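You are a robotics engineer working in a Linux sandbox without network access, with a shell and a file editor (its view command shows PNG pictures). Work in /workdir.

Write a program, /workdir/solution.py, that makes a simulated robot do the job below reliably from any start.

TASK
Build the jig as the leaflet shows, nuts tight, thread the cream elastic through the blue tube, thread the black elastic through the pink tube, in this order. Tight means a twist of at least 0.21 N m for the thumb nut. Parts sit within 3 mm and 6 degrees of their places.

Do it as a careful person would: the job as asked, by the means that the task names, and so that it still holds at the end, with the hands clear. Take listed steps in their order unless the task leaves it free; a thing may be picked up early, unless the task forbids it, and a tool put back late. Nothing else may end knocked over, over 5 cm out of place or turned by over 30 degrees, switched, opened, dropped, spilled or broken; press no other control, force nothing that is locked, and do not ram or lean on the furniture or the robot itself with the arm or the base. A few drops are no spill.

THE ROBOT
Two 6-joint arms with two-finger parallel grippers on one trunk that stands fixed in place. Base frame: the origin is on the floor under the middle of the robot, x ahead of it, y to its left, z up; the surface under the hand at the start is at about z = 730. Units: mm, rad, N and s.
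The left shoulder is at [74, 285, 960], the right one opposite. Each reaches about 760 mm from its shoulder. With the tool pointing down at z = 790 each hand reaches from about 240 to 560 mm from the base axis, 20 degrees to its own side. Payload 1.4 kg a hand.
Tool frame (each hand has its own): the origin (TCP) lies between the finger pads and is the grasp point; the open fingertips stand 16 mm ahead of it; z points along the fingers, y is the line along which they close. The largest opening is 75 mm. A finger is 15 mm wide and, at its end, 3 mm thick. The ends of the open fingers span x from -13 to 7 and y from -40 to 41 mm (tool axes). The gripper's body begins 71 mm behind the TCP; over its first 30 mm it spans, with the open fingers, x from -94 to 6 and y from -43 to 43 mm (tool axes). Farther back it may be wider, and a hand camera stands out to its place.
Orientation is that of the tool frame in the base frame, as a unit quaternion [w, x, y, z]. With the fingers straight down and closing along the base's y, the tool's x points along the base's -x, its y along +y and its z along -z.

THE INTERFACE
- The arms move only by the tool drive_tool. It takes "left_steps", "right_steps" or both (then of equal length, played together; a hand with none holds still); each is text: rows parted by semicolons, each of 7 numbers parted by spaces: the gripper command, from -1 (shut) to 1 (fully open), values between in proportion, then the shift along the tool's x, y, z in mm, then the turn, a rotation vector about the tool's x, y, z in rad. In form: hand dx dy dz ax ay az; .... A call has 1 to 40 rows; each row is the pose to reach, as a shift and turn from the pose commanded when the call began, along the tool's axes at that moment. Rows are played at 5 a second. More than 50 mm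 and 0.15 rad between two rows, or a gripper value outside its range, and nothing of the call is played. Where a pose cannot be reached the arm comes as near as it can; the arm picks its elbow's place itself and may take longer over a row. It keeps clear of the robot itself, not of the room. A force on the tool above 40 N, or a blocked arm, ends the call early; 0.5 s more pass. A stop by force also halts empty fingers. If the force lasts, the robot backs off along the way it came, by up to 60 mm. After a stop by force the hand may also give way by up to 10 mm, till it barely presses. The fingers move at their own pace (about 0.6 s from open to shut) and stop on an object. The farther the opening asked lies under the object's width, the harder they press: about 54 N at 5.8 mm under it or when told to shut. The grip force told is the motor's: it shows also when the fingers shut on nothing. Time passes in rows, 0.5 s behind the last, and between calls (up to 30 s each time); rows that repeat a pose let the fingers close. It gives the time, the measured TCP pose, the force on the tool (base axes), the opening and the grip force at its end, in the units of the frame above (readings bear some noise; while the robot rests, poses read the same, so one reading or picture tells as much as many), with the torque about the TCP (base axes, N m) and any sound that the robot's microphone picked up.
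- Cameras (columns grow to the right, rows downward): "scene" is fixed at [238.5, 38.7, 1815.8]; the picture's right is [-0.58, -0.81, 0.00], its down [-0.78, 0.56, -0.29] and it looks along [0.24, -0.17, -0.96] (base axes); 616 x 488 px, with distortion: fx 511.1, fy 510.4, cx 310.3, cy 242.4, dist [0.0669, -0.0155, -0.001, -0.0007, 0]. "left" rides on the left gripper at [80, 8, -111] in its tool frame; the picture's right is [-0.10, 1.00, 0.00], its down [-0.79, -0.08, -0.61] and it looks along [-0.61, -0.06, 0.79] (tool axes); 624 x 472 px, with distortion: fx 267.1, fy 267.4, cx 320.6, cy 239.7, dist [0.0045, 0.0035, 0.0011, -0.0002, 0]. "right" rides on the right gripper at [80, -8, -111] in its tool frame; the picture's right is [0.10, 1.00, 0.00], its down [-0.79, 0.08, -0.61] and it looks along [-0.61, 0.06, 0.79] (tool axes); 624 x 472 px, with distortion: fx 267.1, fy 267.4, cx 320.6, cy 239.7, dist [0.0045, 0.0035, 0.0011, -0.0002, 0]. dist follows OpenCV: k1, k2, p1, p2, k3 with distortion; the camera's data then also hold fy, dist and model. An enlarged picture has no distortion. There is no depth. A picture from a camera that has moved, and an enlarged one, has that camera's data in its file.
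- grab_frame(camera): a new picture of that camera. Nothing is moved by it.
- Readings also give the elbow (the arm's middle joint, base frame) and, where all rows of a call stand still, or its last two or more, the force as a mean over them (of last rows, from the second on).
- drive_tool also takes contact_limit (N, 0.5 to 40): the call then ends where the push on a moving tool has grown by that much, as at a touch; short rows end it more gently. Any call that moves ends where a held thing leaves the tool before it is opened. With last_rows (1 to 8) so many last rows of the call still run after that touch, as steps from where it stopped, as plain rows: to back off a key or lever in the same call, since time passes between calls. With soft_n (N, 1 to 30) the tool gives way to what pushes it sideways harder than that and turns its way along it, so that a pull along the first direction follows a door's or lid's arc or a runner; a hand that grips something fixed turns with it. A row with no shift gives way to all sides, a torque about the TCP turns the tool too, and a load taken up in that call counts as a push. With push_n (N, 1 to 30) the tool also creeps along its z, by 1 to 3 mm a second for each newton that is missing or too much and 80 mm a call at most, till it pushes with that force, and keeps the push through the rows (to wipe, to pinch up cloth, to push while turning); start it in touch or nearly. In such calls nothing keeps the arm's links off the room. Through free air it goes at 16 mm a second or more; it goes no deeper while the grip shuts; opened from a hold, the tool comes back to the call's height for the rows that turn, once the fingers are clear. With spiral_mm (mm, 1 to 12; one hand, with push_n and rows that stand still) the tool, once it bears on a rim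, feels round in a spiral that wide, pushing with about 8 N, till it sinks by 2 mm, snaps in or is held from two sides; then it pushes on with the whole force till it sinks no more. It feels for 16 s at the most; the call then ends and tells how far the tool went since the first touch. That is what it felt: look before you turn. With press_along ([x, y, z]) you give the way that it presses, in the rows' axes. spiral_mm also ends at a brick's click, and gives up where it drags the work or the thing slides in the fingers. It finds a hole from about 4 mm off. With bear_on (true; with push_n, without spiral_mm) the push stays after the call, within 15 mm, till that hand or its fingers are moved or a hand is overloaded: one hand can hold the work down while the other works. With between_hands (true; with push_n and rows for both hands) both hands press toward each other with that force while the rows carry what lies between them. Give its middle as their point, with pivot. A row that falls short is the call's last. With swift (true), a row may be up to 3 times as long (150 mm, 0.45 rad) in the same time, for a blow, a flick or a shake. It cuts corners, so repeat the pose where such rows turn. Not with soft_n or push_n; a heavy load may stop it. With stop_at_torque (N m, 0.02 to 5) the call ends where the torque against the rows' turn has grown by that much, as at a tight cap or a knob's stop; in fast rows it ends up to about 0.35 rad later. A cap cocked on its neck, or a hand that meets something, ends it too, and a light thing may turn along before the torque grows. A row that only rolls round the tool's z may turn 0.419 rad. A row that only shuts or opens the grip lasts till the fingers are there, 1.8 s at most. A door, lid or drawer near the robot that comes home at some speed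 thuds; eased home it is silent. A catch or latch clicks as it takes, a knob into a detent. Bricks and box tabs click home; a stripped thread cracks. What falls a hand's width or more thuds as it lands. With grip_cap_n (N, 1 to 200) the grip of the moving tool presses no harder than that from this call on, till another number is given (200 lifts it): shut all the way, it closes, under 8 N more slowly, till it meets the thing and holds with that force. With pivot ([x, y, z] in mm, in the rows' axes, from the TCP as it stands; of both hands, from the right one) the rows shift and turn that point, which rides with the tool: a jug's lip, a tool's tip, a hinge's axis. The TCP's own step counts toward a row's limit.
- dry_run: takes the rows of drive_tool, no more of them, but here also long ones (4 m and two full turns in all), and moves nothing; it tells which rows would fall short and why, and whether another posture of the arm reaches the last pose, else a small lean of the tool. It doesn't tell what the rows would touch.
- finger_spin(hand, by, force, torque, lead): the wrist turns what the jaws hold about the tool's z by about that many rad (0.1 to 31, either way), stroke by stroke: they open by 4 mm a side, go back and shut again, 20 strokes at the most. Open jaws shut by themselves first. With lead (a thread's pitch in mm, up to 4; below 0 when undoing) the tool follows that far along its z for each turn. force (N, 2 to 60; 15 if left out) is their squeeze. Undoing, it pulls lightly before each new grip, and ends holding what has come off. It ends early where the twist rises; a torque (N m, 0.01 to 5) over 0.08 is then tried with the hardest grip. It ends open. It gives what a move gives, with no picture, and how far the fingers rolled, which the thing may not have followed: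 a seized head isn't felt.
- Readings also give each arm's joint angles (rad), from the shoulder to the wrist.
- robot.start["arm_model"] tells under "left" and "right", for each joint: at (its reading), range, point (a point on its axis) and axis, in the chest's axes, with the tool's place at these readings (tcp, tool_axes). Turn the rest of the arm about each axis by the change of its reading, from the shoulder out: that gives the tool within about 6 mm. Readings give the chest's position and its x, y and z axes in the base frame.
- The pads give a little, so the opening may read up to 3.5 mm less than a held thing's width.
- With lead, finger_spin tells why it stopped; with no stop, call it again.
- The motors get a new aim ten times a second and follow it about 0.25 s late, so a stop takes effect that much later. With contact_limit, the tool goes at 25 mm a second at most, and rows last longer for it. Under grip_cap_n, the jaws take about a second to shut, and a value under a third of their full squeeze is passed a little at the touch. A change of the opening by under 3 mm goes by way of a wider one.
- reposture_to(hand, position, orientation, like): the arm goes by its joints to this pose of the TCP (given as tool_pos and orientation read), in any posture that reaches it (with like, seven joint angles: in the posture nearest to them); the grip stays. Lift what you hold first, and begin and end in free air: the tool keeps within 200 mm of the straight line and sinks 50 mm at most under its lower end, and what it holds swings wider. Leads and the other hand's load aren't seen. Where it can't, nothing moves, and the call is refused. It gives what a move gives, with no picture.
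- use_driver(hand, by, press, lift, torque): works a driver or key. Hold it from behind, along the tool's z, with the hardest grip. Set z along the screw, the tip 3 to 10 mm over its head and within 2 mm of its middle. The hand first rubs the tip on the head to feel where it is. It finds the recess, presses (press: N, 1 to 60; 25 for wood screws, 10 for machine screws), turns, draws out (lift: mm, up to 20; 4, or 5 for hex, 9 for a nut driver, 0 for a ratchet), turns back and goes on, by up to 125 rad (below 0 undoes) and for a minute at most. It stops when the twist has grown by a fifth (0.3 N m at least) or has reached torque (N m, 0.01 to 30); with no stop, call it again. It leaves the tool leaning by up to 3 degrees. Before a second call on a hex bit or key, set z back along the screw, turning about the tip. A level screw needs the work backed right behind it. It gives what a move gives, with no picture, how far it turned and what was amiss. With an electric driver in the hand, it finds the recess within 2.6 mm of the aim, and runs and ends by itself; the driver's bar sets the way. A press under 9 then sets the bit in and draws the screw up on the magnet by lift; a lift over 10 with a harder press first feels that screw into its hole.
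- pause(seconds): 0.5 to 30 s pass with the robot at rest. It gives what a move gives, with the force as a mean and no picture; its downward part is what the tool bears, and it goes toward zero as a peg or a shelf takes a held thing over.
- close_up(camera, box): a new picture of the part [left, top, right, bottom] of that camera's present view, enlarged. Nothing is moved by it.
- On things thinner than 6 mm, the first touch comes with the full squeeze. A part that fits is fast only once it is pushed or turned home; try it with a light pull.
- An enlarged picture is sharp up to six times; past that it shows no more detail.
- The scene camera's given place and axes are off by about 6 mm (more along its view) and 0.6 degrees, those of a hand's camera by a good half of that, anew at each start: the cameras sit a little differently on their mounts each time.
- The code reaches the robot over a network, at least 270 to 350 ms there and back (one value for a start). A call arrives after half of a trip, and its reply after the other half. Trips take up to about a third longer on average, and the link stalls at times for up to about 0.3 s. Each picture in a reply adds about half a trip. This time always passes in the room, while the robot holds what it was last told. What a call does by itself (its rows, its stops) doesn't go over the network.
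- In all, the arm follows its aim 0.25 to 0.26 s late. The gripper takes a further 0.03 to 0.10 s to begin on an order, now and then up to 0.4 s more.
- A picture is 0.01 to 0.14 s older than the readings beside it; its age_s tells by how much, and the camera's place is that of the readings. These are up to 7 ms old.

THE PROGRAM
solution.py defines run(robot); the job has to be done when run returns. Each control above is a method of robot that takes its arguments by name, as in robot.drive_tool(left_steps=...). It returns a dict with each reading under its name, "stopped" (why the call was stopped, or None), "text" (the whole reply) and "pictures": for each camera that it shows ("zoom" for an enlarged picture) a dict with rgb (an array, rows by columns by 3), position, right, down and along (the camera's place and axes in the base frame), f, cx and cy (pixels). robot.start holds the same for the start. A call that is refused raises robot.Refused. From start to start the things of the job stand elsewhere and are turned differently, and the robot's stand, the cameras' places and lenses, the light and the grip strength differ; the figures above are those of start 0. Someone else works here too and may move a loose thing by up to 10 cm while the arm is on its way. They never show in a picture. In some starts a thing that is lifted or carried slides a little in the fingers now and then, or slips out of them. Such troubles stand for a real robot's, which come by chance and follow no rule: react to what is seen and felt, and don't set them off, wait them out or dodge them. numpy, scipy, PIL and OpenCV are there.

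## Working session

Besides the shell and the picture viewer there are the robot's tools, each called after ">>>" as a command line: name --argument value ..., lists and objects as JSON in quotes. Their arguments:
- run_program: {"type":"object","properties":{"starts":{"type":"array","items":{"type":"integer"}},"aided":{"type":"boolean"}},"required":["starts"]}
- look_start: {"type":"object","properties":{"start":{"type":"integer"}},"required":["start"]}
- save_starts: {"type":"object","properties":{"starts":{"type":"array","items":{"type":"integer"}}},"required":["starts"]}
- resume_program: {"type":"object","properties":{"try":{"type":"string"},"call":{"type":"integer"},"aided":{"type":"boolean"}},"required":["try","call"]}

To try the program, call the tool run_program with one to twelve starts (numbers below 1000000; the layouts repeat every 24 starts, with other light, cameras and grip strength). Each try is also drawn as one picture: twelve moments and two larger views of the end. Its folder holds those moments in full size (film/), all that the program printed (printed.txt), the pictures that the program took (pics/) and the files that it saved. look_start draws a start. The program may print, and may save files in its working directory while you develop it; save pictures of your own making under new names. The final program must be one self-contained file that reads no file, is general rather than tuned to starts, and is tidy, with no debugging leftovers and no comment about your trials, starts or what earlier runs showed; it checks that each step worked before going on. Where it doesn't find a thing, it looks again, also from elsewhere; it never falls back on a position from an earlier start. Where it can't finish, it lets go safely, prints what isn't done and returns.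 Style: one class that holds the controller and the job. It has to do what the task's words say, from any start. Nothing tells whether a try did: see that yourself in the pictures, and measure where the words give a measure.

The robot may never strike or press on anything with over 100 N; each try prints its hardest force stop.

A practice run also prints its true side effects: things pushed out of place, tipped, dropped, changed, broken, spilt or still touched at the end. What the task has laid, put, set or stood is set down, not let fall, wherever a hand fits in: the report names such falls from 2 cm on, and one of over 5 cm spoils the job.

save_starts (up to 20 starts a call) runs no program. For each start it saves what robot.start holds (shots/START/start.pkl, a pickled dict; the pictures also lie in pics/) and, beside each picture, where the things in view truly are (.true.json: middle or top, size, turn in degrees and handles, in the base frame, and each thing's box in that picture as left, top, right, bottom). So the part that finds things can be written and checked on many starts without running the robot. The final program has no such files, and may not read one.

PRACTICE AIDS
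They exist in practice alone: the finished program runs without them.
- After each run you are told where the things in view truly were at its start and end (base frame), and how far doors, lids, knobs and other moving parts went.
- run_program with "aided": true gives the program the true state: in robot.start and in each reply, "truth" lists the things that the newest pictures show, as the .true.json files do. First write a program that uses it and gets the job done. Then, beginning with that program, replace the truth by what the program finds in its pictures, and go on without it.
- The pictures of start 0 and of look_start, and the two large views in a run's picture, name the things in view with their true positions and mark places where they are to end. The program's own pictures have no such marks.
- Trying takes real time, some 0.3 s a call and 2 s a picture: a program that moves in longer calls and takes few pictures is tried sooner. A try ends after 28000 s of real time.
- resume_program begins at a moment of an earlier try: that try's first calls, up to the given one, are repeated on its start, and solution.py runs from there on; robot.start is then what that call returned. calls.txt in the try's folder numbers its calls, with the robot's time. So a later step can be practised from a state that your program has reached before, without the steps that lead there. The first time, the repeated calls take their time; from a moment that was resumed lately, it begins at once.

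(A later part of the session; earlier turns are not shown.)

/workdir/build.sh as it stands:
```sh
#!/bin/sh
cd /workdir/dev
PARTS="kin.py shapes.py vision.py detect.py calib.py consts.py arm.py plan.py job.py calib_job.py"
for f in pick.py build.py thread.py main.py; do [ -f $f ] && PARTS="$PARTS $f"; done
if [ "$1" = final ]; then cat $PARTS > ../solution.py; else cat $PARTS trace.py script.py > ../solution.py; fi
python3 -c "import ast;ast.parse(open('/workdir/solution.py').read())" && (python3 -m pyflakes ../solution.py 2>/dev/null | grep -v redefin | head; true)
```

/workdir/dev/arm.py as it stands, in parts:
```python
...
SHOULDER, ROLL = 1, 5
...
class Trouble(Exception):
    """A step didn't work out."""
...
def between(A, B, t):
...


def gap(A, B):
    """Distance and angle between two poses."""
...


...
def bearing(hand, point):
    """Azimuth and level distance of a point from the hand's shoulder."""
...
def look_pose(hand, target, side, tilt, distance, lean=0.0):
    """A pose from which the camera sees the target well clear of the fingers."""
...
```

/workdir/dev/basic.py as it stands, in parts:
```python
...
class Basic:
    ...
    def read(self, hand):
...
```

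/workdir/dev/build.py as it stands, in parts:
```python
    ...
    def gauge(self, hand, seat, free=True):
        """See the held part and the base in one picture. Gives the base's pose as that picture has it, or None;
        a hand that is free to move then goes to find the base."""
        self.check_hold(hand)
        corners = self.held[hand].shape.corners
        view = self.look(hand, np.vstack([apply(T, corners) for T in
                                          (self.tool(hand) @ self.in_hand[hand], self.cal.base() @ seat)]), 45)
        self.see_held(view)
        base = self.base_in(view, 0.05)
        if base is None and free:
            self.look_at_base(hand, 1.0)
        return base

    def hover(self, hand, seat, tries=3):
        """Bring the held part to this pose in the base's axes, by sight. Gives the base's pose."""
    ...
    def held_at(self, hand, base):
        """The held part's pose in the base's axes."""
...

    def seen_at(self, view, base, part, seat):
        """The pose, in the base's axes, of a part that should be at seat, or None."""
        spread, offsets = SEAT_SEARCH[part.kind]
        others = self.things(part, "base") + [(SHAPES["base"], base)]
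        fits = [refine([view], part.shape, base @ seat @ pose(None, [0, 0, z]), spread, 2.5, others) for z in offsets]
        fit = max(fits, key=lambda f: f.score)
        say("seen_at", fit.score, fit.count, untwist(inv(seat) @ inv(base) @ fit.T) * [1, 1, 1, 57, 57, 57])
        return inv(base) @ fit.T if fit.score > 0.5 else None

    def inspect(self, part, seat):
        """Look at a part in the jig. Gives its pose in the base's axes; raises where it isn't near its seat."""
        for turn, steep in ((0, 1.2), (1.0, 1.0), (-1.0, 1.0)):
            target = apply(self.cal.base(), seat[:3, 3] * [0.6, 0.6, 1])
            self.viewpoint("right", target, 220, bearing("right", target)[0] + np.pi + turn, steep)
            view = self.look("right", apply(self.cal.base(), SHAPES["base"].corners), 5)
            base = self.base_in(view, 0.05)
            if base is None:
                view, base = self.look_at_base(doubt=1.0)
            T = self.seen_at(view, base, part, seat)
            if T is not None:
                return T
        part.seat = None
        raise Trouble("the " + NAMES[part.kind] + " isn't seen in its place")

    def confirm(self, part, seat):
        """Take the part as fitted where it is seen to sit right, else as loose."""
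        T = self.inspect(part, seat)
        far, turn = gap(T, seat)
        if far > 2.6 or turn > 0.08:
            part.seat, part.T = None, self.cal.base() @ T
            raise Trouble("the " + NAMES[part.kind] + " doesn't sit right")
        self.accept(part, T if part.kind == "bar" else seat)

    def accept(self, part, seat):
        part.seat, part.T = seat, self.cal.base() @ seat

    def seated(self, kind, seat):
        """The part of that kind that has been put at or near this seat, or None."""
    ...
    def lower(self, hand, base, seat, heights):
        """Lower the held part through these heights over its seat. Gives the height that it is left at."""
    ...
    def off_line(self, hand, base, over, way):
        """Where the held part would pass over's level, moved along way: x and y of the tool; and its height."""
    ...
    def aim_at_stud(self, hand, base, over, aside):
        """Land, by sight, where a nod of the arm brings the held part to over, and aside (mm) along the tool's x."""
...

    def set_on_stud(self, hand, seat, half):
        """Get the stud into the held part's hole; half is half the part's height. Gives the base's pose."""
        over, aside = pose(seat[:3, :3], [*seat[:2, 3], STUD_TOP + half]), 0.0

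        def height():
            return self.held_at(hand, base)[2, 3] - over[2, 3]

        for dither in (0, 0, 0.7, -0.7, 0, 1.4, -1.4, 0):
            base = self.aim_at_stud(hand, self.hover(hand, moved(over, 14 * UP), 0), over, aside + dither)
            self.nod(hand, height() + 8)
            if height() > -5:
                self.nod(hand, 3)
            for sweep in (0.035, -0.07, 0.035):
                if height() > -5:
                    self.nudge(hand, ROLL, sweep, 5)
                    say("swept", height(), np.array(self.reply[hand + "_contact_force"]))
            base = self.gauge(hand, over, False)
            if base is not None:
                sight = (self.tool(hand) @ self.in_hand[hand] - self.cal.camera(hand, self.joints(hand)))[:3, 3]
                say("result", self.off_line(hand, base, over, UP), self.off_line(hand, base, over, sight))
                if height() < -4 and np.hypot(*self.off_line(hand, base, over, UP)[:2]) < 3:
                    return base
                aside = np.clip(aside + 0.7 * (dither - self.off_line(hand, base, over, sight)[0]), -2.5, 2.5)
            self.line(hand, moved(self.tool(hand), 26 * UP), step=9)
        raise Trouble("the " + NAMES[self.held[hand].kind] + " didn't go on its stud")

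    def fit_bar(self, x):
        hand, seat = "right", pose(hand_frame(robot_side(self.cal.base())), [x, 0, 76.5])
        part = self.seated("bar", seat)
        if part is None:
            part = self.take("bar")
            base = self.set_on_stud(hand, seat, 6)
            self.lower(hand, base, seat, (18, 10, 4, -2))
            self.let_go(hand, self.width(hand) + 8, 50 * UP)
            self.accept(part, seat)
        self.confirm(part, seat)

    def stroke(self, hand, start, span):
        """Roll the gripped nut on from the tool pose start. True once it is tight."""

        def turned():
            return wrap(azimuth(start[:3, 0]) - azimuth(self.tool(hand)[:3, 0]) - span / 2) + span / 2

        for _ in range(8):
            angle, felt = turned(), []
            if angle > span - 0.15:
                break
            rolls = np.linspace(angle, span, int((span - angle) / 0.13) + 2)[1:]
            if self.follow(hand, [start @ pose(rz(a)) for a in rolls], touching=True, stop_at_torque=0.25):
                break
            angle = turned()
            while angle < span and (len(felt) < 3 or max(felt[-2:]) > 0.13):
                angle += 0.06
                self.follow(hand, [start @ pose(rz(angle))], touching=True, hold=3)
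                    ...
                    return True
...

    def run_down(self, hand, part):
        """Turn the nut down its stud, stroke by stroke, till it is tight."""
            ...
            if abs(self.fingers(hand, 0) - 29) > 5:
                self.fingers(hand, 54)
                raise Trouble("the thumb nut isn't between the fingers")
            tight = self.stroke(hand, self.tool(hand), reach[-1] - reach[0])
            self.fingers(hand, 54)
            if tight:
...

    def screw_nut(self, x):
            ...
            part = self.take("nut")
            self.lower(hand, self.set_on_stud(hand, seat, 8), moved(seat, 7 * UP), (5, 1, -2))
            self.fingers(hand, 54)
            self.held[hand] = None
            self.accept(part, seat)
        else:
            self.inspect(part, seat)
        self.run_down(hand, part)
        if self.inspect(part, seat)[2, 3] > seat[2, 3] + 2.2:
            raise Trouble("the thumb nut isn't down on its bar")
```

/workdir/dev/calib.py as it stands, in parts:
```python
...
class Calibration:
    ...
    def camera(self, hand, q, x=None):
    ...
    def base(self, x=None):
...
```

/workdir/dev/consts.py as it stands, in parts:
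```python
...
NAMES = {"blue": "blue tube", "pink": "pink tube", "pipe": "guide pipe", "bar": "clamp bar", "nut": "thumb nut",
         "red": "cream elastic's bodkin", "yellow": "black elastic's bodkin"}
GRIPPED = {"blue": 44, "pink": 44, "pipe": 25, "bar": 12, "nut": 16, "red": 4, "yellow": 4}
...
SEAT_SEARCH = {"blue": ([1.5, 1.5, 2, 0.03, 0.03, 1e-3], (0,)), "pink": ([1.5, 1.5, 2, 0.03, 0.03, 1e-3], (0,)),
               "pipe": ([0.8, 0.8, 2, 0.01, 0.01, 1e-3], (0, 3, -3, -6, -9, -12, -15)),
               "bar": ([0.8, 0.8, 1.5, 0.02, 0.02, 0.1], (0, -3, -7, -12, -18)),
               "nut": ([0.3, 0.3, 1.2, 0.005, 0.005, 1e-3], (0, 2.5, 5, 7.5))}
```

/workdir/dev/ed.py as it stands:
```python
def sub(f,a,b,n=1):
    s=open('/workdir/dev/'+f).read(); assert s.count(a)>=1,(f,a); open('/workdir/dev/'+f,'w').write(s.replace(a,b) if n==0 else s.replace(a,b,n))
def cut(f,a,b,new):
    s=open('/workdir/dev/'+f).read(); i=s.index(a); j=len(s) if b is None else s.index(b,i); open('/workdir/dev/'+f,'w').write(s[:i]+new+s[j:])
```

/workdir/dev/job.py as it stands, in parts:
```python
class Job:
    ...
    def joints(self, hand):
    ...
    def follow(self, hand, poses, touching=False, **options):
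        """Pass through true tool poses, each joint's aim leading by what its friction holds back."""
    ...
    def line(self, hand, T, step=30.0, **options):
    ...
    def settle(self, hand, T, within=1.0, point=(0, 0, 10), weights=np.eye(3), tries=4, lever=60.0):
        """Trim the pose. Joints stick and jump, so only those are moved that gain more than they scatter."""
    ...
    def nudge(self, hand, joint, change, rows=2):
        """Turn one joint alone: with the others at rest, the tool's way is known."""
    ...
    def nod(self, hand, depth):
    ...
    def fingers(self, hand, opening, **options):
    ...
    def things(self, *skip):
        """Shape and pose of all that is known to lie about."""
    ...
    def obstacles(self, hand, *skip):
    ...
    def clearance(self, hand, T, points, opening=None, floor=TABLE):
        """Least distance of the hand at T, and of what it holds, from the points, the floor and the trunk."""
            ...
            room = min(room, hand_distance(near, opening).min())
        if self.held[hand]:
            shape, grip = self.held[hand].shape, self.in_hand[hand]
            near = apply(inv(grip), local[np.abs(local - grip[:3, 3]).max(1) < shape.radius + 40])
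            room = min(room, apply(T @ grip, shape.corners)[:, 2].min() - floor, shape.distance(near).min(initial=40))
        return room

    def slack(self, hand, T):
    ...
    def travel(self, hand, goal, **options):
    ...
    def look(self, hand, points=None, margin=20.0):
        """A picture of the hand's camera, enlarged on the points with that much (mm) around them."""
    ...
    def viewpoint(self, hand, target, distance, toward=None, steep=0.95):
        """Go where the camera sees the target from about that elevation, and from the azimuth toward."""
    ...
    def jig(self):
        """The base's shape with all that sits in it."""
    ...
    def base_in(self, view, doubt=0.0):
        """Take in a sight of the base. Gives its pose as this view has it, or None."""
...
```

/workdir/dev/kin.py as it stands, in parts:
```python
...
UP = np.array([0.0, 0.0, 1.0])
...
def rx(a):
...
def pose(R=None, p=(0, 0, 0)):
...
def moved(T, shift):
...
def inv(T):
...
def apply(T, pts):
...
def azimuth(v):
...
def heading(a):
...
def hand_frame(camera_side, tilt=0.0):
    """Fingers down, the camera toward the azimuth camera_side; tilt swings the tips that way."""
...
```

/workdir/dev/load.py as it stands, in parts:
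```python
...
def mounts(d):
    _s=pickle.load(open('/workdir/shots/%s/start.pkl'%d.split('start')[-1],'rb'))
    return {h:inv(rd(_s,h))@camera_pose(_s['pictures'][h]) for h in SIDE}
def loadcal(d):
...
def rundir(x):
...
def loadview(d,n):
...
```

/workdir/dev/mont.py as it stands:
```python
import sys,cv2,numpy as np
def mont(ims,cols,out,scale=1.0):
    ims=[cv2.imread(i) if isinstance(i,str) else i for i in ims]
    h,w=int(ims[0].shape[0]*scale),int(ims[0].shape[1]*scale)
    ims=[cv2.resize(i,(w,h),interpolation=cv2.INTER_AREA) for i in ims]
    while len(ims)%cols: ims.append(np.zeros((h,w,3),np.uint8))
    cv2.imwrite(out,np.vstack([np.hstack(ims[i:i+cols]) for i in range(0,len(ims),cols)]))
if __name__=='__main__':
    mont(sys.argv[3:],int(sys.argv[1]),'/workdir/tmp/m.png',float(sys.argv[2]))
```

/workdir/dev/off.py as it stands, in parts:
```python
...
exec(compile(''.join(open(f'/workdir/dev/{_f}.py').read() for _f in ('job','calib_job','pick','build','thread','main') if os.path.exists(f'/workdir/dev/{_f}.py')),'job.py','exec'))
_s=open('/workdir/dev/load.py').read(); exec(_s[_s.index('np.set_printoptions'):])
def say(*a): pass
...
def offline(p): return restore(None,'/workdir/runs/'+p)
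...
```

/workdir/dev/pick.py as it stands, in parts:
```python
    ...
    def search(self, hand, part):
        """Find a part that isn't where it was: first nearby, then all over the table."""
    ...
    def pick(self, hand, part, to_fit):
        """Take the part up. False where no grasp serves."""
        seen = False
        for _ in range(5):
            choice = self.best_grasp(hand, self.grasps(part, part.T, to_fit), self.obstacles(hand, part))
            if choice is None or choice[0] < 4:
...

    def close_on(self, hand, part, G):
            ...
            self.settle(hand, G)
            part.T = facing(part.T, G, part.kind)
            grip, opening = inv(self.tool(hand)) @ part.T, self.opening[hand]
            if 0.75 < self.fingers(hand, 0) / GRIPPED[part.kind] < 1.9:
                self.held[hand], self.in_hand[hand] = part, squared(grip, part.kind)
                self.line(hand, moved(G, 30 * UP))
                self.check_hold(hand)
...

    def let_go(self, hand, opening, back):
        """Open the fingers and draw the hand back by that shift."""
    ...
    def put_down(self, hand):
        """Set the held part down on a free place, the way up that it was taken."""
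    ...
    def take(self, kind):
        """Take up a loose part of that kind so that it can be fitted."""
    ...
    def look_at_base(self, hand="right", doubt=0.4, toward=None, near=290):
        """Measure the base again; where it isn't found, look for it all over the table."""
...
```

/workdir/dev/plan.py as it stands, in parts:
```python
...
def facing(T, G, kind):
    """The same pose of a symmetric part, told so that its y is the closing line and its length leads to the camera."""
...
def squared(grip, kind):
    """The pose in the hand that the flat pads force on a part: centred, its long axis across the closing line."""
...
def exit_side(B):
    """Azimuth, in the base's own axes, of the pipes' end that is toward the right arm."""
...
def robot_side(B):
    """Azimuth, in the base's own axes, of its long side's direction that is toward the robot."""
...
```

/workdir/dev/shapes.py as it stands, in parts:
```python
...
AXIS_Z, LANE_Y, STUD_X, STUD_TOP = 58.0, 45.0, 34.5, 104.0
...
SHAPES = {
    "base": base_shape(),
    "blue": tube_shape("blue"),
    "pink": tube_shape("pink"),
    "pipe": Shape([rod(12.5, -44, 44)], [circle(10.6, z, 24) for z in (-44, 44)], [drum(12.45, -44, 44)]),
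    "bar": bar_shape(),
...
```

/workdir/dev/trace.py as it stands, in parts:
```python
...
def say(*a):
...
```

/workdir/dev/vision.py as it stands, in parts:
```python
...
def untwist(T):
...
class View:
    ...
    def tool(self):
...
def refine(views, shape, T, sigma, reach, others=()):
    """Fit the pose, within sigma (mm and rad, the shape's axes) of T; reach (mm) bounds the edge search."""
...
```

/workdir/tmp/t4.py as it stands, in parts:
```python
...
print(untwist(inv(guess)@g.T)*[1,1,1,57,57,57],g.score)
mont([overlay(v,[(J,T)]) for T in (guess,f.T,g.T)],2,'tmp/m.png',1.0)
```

```bash
cd /workdir; cat > tmp/t5.py <<'E'
exec(open('/workdir/dev/off.py').read())
import re
for run in range(6):
  d=rundir('r026_start%d'%run); L=open(d+'/log.txt').read().split('\n')
  for i,l in enumerate(L):
    m=re.search(r'inspect bar@\S+ \[(\S+)',l)
    if not m: continue
    n=int(re.search(r'look right v(\d+)',[x for x in L[i:i+8] if 'look right' in x][0]).group(1))
    v=loadview(d,n); base=v.cam@[T for k,T,s in v.fits if k=='base'][-1]
    g=[T for s,T in v.things if s is SHAPES['base']][0]
    seat=pose(hand_frame(robot_side(base)),[float(m.group(1)),0,76.5])
    others=[(s,base@inv(g)@T) for s,T in v.things if not (s is SHAPES['bar'] and gap(inv(g)@T,seat)[0]<20)]
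    out=[]
    for z in (0,-3,-7,-12):
        f=refine([v],SHAPES['bar'],base@seat@pose(None,[0,0,z]),[0.8, 0.8, 1.5, 0.02, 0.02, 0.1],2.5,others); u=untwist(inv(seat)@inv(base)@f.T)
        out.append('%.2f n%d %s'%(f.score,f.count,np.round(u[:3],1)))
    print(run,n,apply(inv(base),v.cam[:3,3]).round(),' | '.join(out))
E
python3 tmp/t5.py
```

```text
0 50 [-16.  70. 279.] 0.95 n121 [-0.1 -0.1 -0.5] | 0.89 n123 [ 0.1 -0.6 -2.5] | 0.71 n127 [ 0.3  0.7 -7.6] | 0.66 n131 [  0.5  -0.3 -11.9]
1 45 [-18.  79. 285.] 0.95 n126 [-0.1  0.3 -1. ] | 0.93 n135 [ 0.1 -0.2 -2.7] | 0.46 n125 [-0.4 -0.1 -6.9] | 0.59 n120 [  0.1   0.  -11.2]
1 55 [-51.  81. 285.] 0.81 n139 [ 0.2 -0.3  0.7] | 0.83 n145 [ 0.5 -0.5 -1.5] | 0.69 n143 [ 0.  -0.9 -6.7] | 0.51 n142 [  0.1  -0.3 -12.1]
2 50 [-14.  81. 284.] 0.95 n129 [ 0.1 -0.3 -0.5] | 0.94 n127 [ 0.3 -0.8 -2.7] | 0.45 n123 [-0.4  0.6 -7.4] | 0.58 n125 [ -0.1  -0.2 -12.1]
2 55 [-49.  82. 282.] 0.85 n130 [-0.7  0.2 -0.2] | 0.82 n131 [-0.3  0.  -1.8] | 0.87 n112 [ 0.  -0.3 -6.9] | 0.55 n108 [ -0.1  -0.3 -11.9]
2 107 [-46.  82. 282.] 0.88 n105 [0.3 0.3 0.5] | 0.82 n116 [ 0.4  0.1 -2.6] | 0.79 n117 [ 0.7 -0.2 -6.9] | 0.64 n114 [  0.1  -0.4 -10.8]
3 54 [ 33. -82. 280.] 0.94 n110 [ 0.5 -0.9  0.7] | 0.79 n108 [-0.3 -0.9 -3.1] | 0.80 n110 [ 0.1 -0.8 -6.9] | 0.81 n109 [  0.6  -0.7 -11.8]
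3 104 [  1. -78. 277.] 0.91 n132 [ 0.1  0.4 -0.8] | 0.91 n127 [-0.7 -0.1 -3.8] | 0.91 n131 [-0.5 -0.6 -6.7] | 0.87 n135 [ -0.1  -1.3 -10.4]
3 114 [ -1. -80. 276.] 0.91 n127 [-0.2 -0.4 -0.9] | 0.51 n131 [-0.1 -0.3 -3.1] | 0.90 n130 [ 0.2 -1.2 -6. ] | 0.55 n131 [ -0.2  -0.8 -11.9]
4 54 [ -9.  76. 284.] 0.95 n131 [ 0.4 -0.5 -0.7] | 0.91 n131 [ 0.5 -0.9 -2.6] | 0.29 n139 [ 0.8 -0.6 -6.6] | 0.12 n120 [ -0.4   0.4 -12.6]
4 69 [-41.  80. 280.] 0.93 n112 [ 0.4 -0.6 -1.2] | 0.93 n106 [-0.4 -0.6 -1.6] | 0.87 n108 [-0.1 -0.7 -6.5] | 0.85 n112 [  0.3  -0.8 -11. ]
5 40 [ 19. -86. 287.] 0.70 n124 [-0.5 -0.5 -0.3] | 0.91 n95 [-0.2 -0.3 -3. ] | 0.87 n103 [ 0.3  0.  -7.3] | 0.83 n103 [  0.8   0.3 -10.8]
```

```bash
cd /workdir/dev; python3 - <<'E'
from ed import *
sub('pick.py','''            part.T = facing(part.T, G, part.kind)
            grip, opening = inv(self.tool(hand)) @ part.T, self.opening[hand]
            if 0.75 < self.fingers(hand, 0) / GRIPPED[part.kind] < 1.9:
                self.held[hand], self.in_hand[hand] = part, squared(grip, part.kind)
''','''            tool, opening = self.tool(hand), self.opening[hand]
            width = self.fingers(hand, 0)
            if 0.75 < width / GRIPPED[part.kind] < 1.9:
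                if part.kind == "bar" and part.upright != (width > 13):
                    part.T = moved(part.T, (-2 if width > 13 else 2) * UP) @ pose(rx(np.pi / 2))
                part.T = facing(part.T, G, part.kind)
                self.held[hand], self.in_hand[hand] = part, squared(inv(tool) @ part.T, part.kind)
''')
sub('pick.py','''        seen = False
        for _ in range(5):
''','''        if self.held[hand]:
            self.put_down(hand)
        seen = False
        for _ in range(5):
''')
cut('build.py','    def seen_at(','    def confirm(','''    def seen_at(self, view, base, part, seat):
        """The pose, in the base's axes, of a part that should be at seat, or None."""
        spread, offsets = SEAT_SEARCH[part.kind]
        others = self.things(part, "base") + [(SHAPES["base"], base)]
        fits = [(refine([view], part.shape, base @ seat @ pose(None, [0, 0, z]), spread, 2.5, others), z) for z in offsets]
        fit = max(fits, key=lambda f: f[0].score - 0.012 * abs(f[1]) * (part.kind == "bar"))[0]
        say("seen_at", [round(f.score, 2) for f, _ in fits].__str__(), fit.count, untwist(inv(seat) @ inv(base) @ fit.T) * [1, 1, 1, 57, 57, 57])
        return inv(base) @ fit.T if fit.score > 0.5 else None

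    def inspect(self, part, seat):
        """Look at a part in the jig. Gives its pose in the base's axes; raises where it isn't near its seat."""
        from_aside = part.kind in ("bar", "nut")
        for turn, steep in ((1.3, 0.75), (-1.3, 0.8), (0.6, 0.8)) if from_aside else ((0, 1.2), (1.0, 1.0), (-1.0, 1.0)):
            target = apply(self.cal.base(), seat[:3, 3] * [0.6, 0.6, 1])
            self.viewpoint("right", target, 220, bearing("right", target)[0] + np.pi + turn, steep)
            view = self.look("right", apply(self.cal.base(), SHAPES["base"].corners), 5)
            base = self.base_in(view, 0.05)
            if base is None:
                view, base = self.look_at_base(doubt=1.0)
            T = self.seen_at(view, base, part, seat)
            if T is not None:
                return T
        part.seat = None
        raise Trouble("the " + NAMES[part.kind] + " isn't seen in its place")

''')
cut('build.py','    def confirm(','    def accept(','''    def confirm(self, part, seat):
        """Take the part as fitted where it is seen to sit right, else as loose."""
        T = self.inspect(part, seat)
        far, turn = gap(T, seat)
        if far > 2.8 or turn > 0.08:
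            if part.kind != "bar" or far > 5:
                part.seat, part.T = None, self.cal.base() @ T
            raise Trouble("the " + NAMES[part.kind] + " doesn't sit right")
        self.accept(part, pose(T[:3, :3], [*T[:2, 3], seat[2, 3]]) if part.kind == "bar" else seat)

''')
cut('build.py','    def set_on_stud(','    def stroke(','''    def set_on_stud(self, hand, seat, half):
        """Get the stud into the held part's hole and lower it to seat; half is half the part's height."""
        over, aside = pose(seat[:3, :3], [*seat[:2, 3], STUD_TOP + half]), 0.0

        def height():
            return self.held_at(hand, base)[2, 3] - over[2, 3]

        for dither in (0, 0, 0.7, -0.7, 0, 1.4, -1.4, 0):
            base = self.aim_at_stud(hand, self.hover(hand, moved(over, 14 * UP), 0), over, aside + dither)
            self.nod(hand, height() + 9)
            if height() > -5:
                self.nod(hand, 3)
            for sweep in (0.035, -0.07, 0.035):
                if height() > -5:
                    self.nudge(hand, ROLL, sweep, 5)
                    say("swept", height(), np.array(self.reply[hand + "_contact_force"]))
            base = self.gauge(hand, over, False)
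            if base is not None:
                sight = (self.tool(hand) @ self.in_hand[hand] - self.cal.camera(hand, self.joints(hand)))[:3, 3]
                x, y, above = self.off_line(hand, base, over, UP)
                say("result", np.r_[x, y, above], self.off_line(hand, base, over, sight))
                if above < -3.5 and np.hypot(x, y) < 7:
                    if self.lower(hand, base, seat, np.linspace(height() + over[2, 3] - seat[2, 3], -2, 5)[1:]) < 6:
                        return
                else:
                    aside = np.clip(aside + 0.7 * (dither - self.off_line(hand, base, over, sight)[0]), -2.5, 2.5)
                if abs(above) > 1.5 and np.hypot(x, y) < 7:
                    # The stud's top, which the part rests on, tells how deep the part lies in the fingers.
                    slide = self.tool(hand)[:3, :3].T @ sight * -0.8 * above / sight[2]
                    self.in_hand[hand], aside = moved(self.in_hand[hand], slide), 0.0
            self.line(hand, moved(self.tool(hand), 26 * UP), step=9)
        raise Trouble("the " + NAMES[self.held[hand].kind] + " didn't go on its stud")

    def fit_bar(self, x):
        hand, seat = "right", pose(hand_frame(robot_side(self.cal.base())), [x, 0, 76.5])
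        part = self.seated("bar", seat)
        if part is None:
            part = self.take("bar")
            self.set_on_stud(hand, seat, 6)
            self.accept(part, seat)
        else:
            G, self.opening[hand] = self.cal.base() @ seat @ pose(None, [-20, 0, -13]), 36.0
            self.travel(hand, moved(G, 40 * UP))
            self.follow(hand, [moved(G, z * UP) for z in (24, 10, 0)], hold=3)
            self.settle(hand, G)
            self.fingers(hand, 0)
        self.let_go(hand, self.width(hand) + 8, 50 * UP)
        self.confirm(part, seat)

''')
sub('build.py','''            self.lower(hand, self.set_on_stud(hand, seat, 8), moved(seat, 7 * UP), (5, 1, -2))
            self.fingers(hand, 54)
            self.held[hand] = None
            self.accept(part, seat)
        else:
            self.inspect(part, seat)
        self.run_down(hand, part)
        if self.inspect(part, seat)[2, 3] > seat[2, 3] + 2.2:
''','''            self.set_on_stud(hand, moved(seat, 7 * UP), 8)
            self.fingers(hand, 54)
            self.held[hand] = None
            self.accept(part, moved(seat, 7 * UP))
        else:
            self.inspect(part, seat)
        self.run_down(hand, part, seat)
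        if self.inspect(part, seat)[2, 3] > seat[2, 3] + 2.2:
''')
sub('build.py','def run_down(self, hand, part):','def run_down(self, hand, part, seat):')
sub('build.py','''            self.fingers(hand, 54)
            if tight:
''','''            self.fingers(hand, 54)
            self.accept(part, seat if tight else between(part.seat, seat, 0.15))
            if tight:
''')
sub('build.py','''self.cal.base() @ seat)]), 45)''','''self.cal.base() @ seat)]), 45 + 15 * (seat[2, 3] > STUD_TOP))''')
E
cd ..; ./build.sh; python3 - <<'E'
import json,glob
for s in range(12):
    t=json.load(open(glob.glob('/workdir/shots/%d/pics/*scene*.true.json'%s)[0]))
    t=t if isinstance(t,list) else t.get('things',t)
    print(s,[(x['name'][:7],[round(v) for v in x.get('centre',x.get('middle'))],x.get('yaw')) for x in t if 'bodkin' in x['name'] or 'elastic' in x['name']])
print(sorted(set(x['name'] for x in t))); print([x for x in t if 'bodkin' in x['name'] or 'elastic' in x['name']])
E
```

```text
0 [('cream e', [367, 186, 732], None), ('black e', [459, 275, 731], None), ('bodkin', [303, 64, 732], -108.0), ('bodkin', [461, 136, 732], -80.0)]
1 [('cream e', [421, 253, 732], None), ('black e', [600, 189, 732], None), ('bodkin', [410, 115, 732], -85.0), ('bodkin', [559, 56, 732], -98.0)]
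2 [('cream e', [427, 233, 730], None), ('black e', [484, 213, 732], None), ('bodkin', [372, 106, 732], -104.0), ('bodkin', [474, 75, 743], -85.0)]
3 [('cream e', [431, 220, 732], None), ('black e', [536, 233, 732], None), ('bodkin', [395, 86, 732], -95.0), ('bodkin', [590, 106, 732], -57.0)]
4 [('cream e', [347, 293, 726], None), ('black e', [518, 236, 732], None), ('bodkin', [334, 157, 740], -87.0), ('bodkin', [491, 99, 732], -92.0)]
5 [('cream e', [385, 185, 732], None), ('black e', [514, 168, 732], None), ('bodkin', [367, 47, 732], -87.0), ('bodkin', [501, 30, 732], -88.0)]
6 [('cream e', [576, 260, 663], None), ('black e', [547, 167, 733], None), ('bodkin', [529, 30, 744], -88.0), ('bodkin', [566, 134, 735], -93.0)]
7 [('cream e', [397, 180, 732], None), ('black e', [595, 190, 732], None), ('bodkin', [347, 51, 732], -101.0), ('bodkin', [532, 67, 732], -108.0)]
8 [('cream e', [478, 211, 732], None), ('black e', [649, 171, 732], None), ('bodkin', [410, 90, 732], -110.0)]
9 [('cream e', [432, 257, 732], None), ('black e', [533, 224, 732], None), ('bodkin', [434, 119, 743], -80.0), ('bodkin', [565, 88, 732], -68.0)]
10 [('cream e', [406, 227, 732], None), ('black e', [462, 290, 728], None), ('bodkin', [358, 96, 732], -100.0), ('bodkin', [471, 153, 740], -78.0)]
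11 [('cream e', [451, 217, 733], None), ('black e', [605, 254, 732], None), ('bodkin', [436, 80, 744], -87.0), ('bodkin', [553, 127, 732], -97.0)]
['black elastic', 'blue tube', 'bodkin', 'bunched blue tube', 'bunched pink tube', 'clamp bar', 'cream elastic', 'guide pipe', 'jig base', 'pink tube', 'thumb nut']
[{'name': 'cream elastic', 'centre': [451.0, 217.0, 733.0], 'corners': [[432.0, 156.0, 744.0], [474.0, 169.0, 731.0], [463.0, 262.0, 731.0], [442.0, 264.0, 731.0]], 'top_z': 745.0, 'box': [164, 351, 220, 404]}, {'name': 'black elastic', 'centre': [605.0, 254.0, 732.0], 'corners': [[616.0, 201.0, 731.0], [632.0, 293.0, 731.0], [612.0, 302.0, 731.0], [562.0, 202.0, 732.0]], 'top_z': 733.0, 'box': [91, 311, 156, 354]}, {'name': 'bodkin', 'centre': [436.0, 80.0, 744.0], 'size': [150.0, 8.0, 5.0], 'yaw': -87.0, 'tilt': 0, 'foot_top_z': [742.0, 747.0], 'box': [219, 301, 277, 362]}, {'name': 'bodkin', 'centre': [553.0, 127.0, 732.0], 'size': [150.0, 8.0, 5.0], 'yaw': -97.0, 'tilt': 0, 'foot_top_z': [730.0, 735.0], 'box': [155, 283, 222, 333]}]
```

```bash
cd /workdir; python3 - <<'E'
exec(open('/workdir/dev/load.py').read())
ims=[]
for s in range(12):
    st=pickle.load(open('shots/%d/start.pkl'%s,'rb')); im=st['pictures']['left']['rgb'][:330,100:624,::-1].copy()
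    cv2.putText(im,str(s),(4,20),0,0.7,(255,255,255),2); ims.append(im)
mont(ims,3,'tmp/m.png',0.9)
E
```

```text
(no output)
```

View /workdir/tmp/m.png

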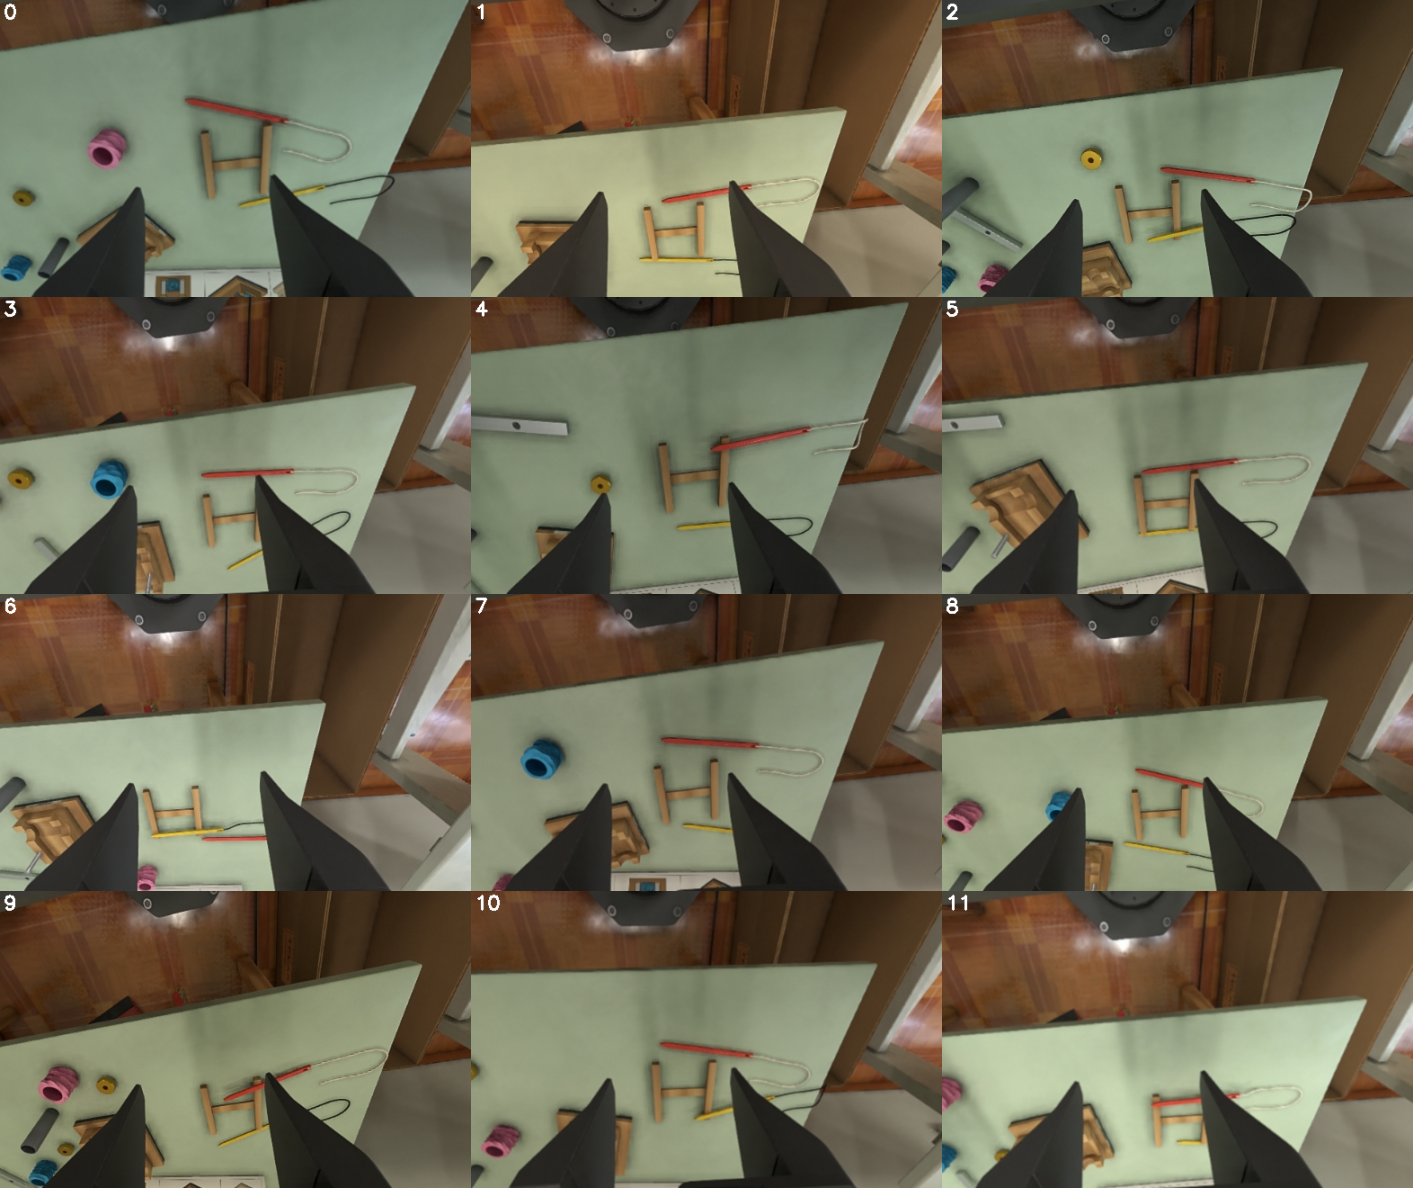

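```bash
cd /workdir; cat > tmp/t6.py <<'E'
exec(open('/workdir/dev/off.py').read())
for st in ('026_start0/state_198','026_start1/state_206','026_start2/state_209','026_start3/state_245','026_start4/state_271','026_start5/state_123'):
    job=offline(st+'.pkl'); B=job.cal.base(); d=heading(exit_side(B)); hand='left'
    print(st,B[:2,3],'yaw',np.degrees(azimuth(B[:3,0])).round(),'dist',round(bearing('left',B[:3,3])[1]))
    target=B[:3,3]+35*UP
    ok=[]
    for side in (110,130,150,180,210,230,250):
      for tilt in (-50,-35,-20,-5):
        for lean in (-0.5,0,0.5):
            T=look_pose(hand,target,bearing(hand,target)[0]-np.radians(side),np.radians(tilt),310,-lean)
            if job.slack(hand,T)>0.04 and job.clearance(hand,T,job.obstacles(hand))>25: ok.append((side,tilt,lean))
    if st[9] in '03': print(ok)
    for tilt in (-20,-28,-35,-45):
        print('  push',tilt,[round(min(job.slack('left',B@pose(hand_frame(azimuth(-d),np.radians(tilt)),[0,y,65]-x*d)) for x in (62,120,190)),2) for y in (-45,45)],
         'pull cam away',[round(min(job.slack('right',B@pose(hand_frame(azimuth(d),np.radians(tilt)),[0,y,z]+x*d)) for x,z in ((60,95),(60,55),(150,55),(260,55),(260,10))),2) for y in (-45,45)])
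for x,y,yaw in ((303,64,-108),(461,136,-80),(559,56,-98),(590,106,-57),(334,157,-87),(501,30,-88),(566,134,-93),(532,67,-108),(620,60,-110),(565,88,-68),(280,160,-100)):
    a=np.radians(yaw); p=np.array([x,y,740.])-57*heading(a)
    print((x,y,yaw),[round(min(slack('left',pose(hand_frame(a+np.pi,np.radians(t)),p+z*UP)) for z in (0,55)),2) for t in (-20,-28,-35,-45)])
E
python3 tmp/t6.py
```

```text
026_start0/state_198 [ 453.26 -123.21] yaw 94.0 dist 578
[(110, -50, -0.5), (130, -50, -0.5), (130, -35, -0.5), (150, -50, -0.5), (180, -50, -0.5), (180, -50, 0), (210, -50, 0), (210, -50, 0.5), (230, -50, 0.5), (250, -50, 0.5)]
  push -20 [-1.0, np.float64(0.78)] pull cam away [np.float64(0.19), np.float64(0.12)]
  push -28 [np.float64(0.36), np.float64(0.97)] pull cam away [np.float64(0.12), np.float64(0.04)]
  push -35 [np.float64(0.59), np.float64(1.03)] pull cam away [np.float64(0.05), np.float64(-0.04)]
  push -45 [np.float64(0.82), np.float64(0.87)] pull cam away [np.float64(-0.07), np.float64(-0.18)]
026_start1/state_206 [ 398.86 -177.32] yaw 86.0 dist 585
  push -20 [-1.0, np.float64(0.71)] pull cam away [np.float64(0.13), np.float64(0.03)]
  push -28 [np.float64(0.21), np.float64(0.91)] pull cam away [np.float64(0.05), np.float64(-0.06)]
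  push -35 [np.float64(0.49), np.float64(1.03)] pull cam away [np.float64(-0.03), np.float64(-0.16)]
  push -45 [np.float64(0.75), np.float64(0.87)] pull cam away [np.float64(-0.16), np.float64(-0.3)]
026_start2/state_209 [ 451.98 -157.36] yaw 95.0 dist 602
  push -20 [-1.0, np.float64(0.57)] pull cam away [np.float64(0.11), np.float64(0.03)]
  push -28 [np.float64(-0.03), np.float64(0.81)] pull cam away [np.float64(0.04), np.float64(-0.05)]
  push -35 [np.float64(0.4), np.float64(0.98)] pull cam away [np.float64(-0.03), np.float64(-0.13)]
  push -45 [np.float64(0.7), np.float64(0.91)] pull cam away [-1.0, np.float64(-0.26)]
026_start3/state_245 [ 358.44 -211.51] yaw -83.0 dist 592
[(130, -35, -0.5), (150, -50, -0.5), (150, -35, -0.5), (180, -50, -0.5), (180, -50, 0), (180, -35, -0.5), (210, -50, 0), (210, -35, 0.5), (230, -50, 0), (230, -50, 0.5), (230, -35, 0.5), (250, -50, 0.5), (250, -35, 0.5)]
  push -20 [np.float64(0.69), np.float64(0.18)] pull cam away [np.float64(-0.25), np.float64(-0.11)]
  push -28 [np.float64(0.94), np.float64(0.58)] pull cam away [np.float64(-0.33), np.float64(-0.19)]
  push -35 [np.float64(0.9), np.float64(0.8)] pull cam away [np.float64(-0.41), np.float64(-0.26)]
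  push -45 [np.float64(0.74), np.float64(1.0)] pull cam away [np.float64(-0.52), np.float64(-0.38)]
026_start4/state_271 [ 401.82 -145.75] yaw 99.0 dist 562
  push -20 [np.float64(0.49), np.float64(0.92)] pull cam away [np.float64(0.05), np.float64(-0.05)]
  push -28 [np.float64(0.76), np.float64(0.94)] pull cam away [np.float64(-0.03), np.float64(-0.14)]
  push -35 [np.float64(0.94), np.float64(0.83)] pull cam away [np.float64(-0.1), np.float64(-0.22)]
  push -45 [np.float64(0.92), np.float64(0.69)] pull cam away [np.float64(-0.23), np.float64(-0.35)]
026_start5/state_123 [ 423.61 -223.68] yaw -75.0 dist 638
  push -20 [np.float64(0.08), -1.0] pull cam away [np.float64(-0.28), np.float64(-0.16)]
  push -28 [np.float64(0.57), np.float64(-0.09)] pull cam away [np.float64(-0.35), -1.0]
  push -35 [np.float64(0.82), np.float64(0.45)] pull cam away [np.float64(-0.42), -1.0]
  push -45 [np.float64(0.91), np.float64(0.79)] pull cam away [-1.0, -1.0]
(303, 64, -108) [np.float64(0.75), np.float64(0.68), np.float64(0.62), np.float64(0.52)]
(461, 136, -80) [np.float64(0.91), np.float64(0.88), np.float64(0.85), np.float64(0.78)]
(559, 56, -98) [-1.0, np.float64(0.0), np.float64(0.1), np.float64(0.15)]
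(590, 106, -57) [np.float64(0.6), np.float64(0.82), np.float64(0.98), np.float64(0.99)]
(334, 157, -87) [np.float64(0.69), np.float64(0.66), np.float64(0.65), np.float64(0.56)]
(501, 30, -88) [np.float64(0.69), np.float64(0.8), np.float64(0.9), np.float64(0.8)]
(566, 134, -93) [np.float64(0.28), np.float64(0.33), np.float64(0.34), np.float64(0.33)]
(532, 67, -108) [np.float64(0.18), np.float64(0.14), np.float64(0.08), -1.0]
(620, 60, -110) [-1.0, -1.0, -1.0, -1.0]
(565, 88, -68) [np.float64(0.66), np.float64(0.84), np.float64(0.97), np.float64(0.89)]
(280, 160, -100) [np.float64(0.56), np.float64(0.5), np.float64(0.4), np.float64(0.24)]
```

```bash
cd /workdir; python3 - <<'E'
import json,glob
t=json.load(open(glob.glob('/workdir/shots/11/pics/*scene*.true.json')[0]))
t=t if isinstance(t,list) else t.get('things',t)
for x in t:
    if 'tube' in x['name'] or 'base' in x['name']: print(x)
E
ls tmp | head -40; ls shots/11/pics
```

```text
{'name': 'jig base', 'centre': [512.0, -167.0, 782.0], 'size': [130.0, 160.0, 104.0], 'yaw': -169.0, 'tilt': 0, 'foot_top_z': [730.0, 834.0], 'box': [263, 172, 360, 260]}
{'name': 'bunched blue tube', 'centre': [527.0, -422.0, 754.0], 'size': [45.0, 45.0, 48.0], 'yaw': 18.0, 'tilt': 0, 'foot_top_z': [730.0, 778.0], 'box': [379, 117, 401, 146]}
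{'name': 'bunched pink tube', 'centre': [381.0, -331.0, 754.0], 'size': [45.0, 45.0, 48.0], 'yaw': -156.0, 'tilt': 0, 'foot_top_z': [730.0, 778.0], 'box': [402, 190, 428, 218]}
{'name': 'blue tube', 'top': [527.0, -422.0, 754.0], 'size': [21.0, 21.0], 'yaw': 18.0}
{'name': 'pink tube', 'top': [381.0, -331.0, 754.0], 'size': [21.0, 21.0], 'yaw': -156.0}
a.png
a.py
ba.py
cal10.pkl
calfit.py
g.py
k.py
m.png
m0.png
m1.png
m2.png
obs.pkl
t1.py
t2.py
t3.py
t4.py
t5.py
t6.py
trk.py
000_left.json
000_left.png
000_left.true.json
000_right.json
000_right.png
000_right.true.json
000_scene.json
000_scene.png
000_scene.true.json
```

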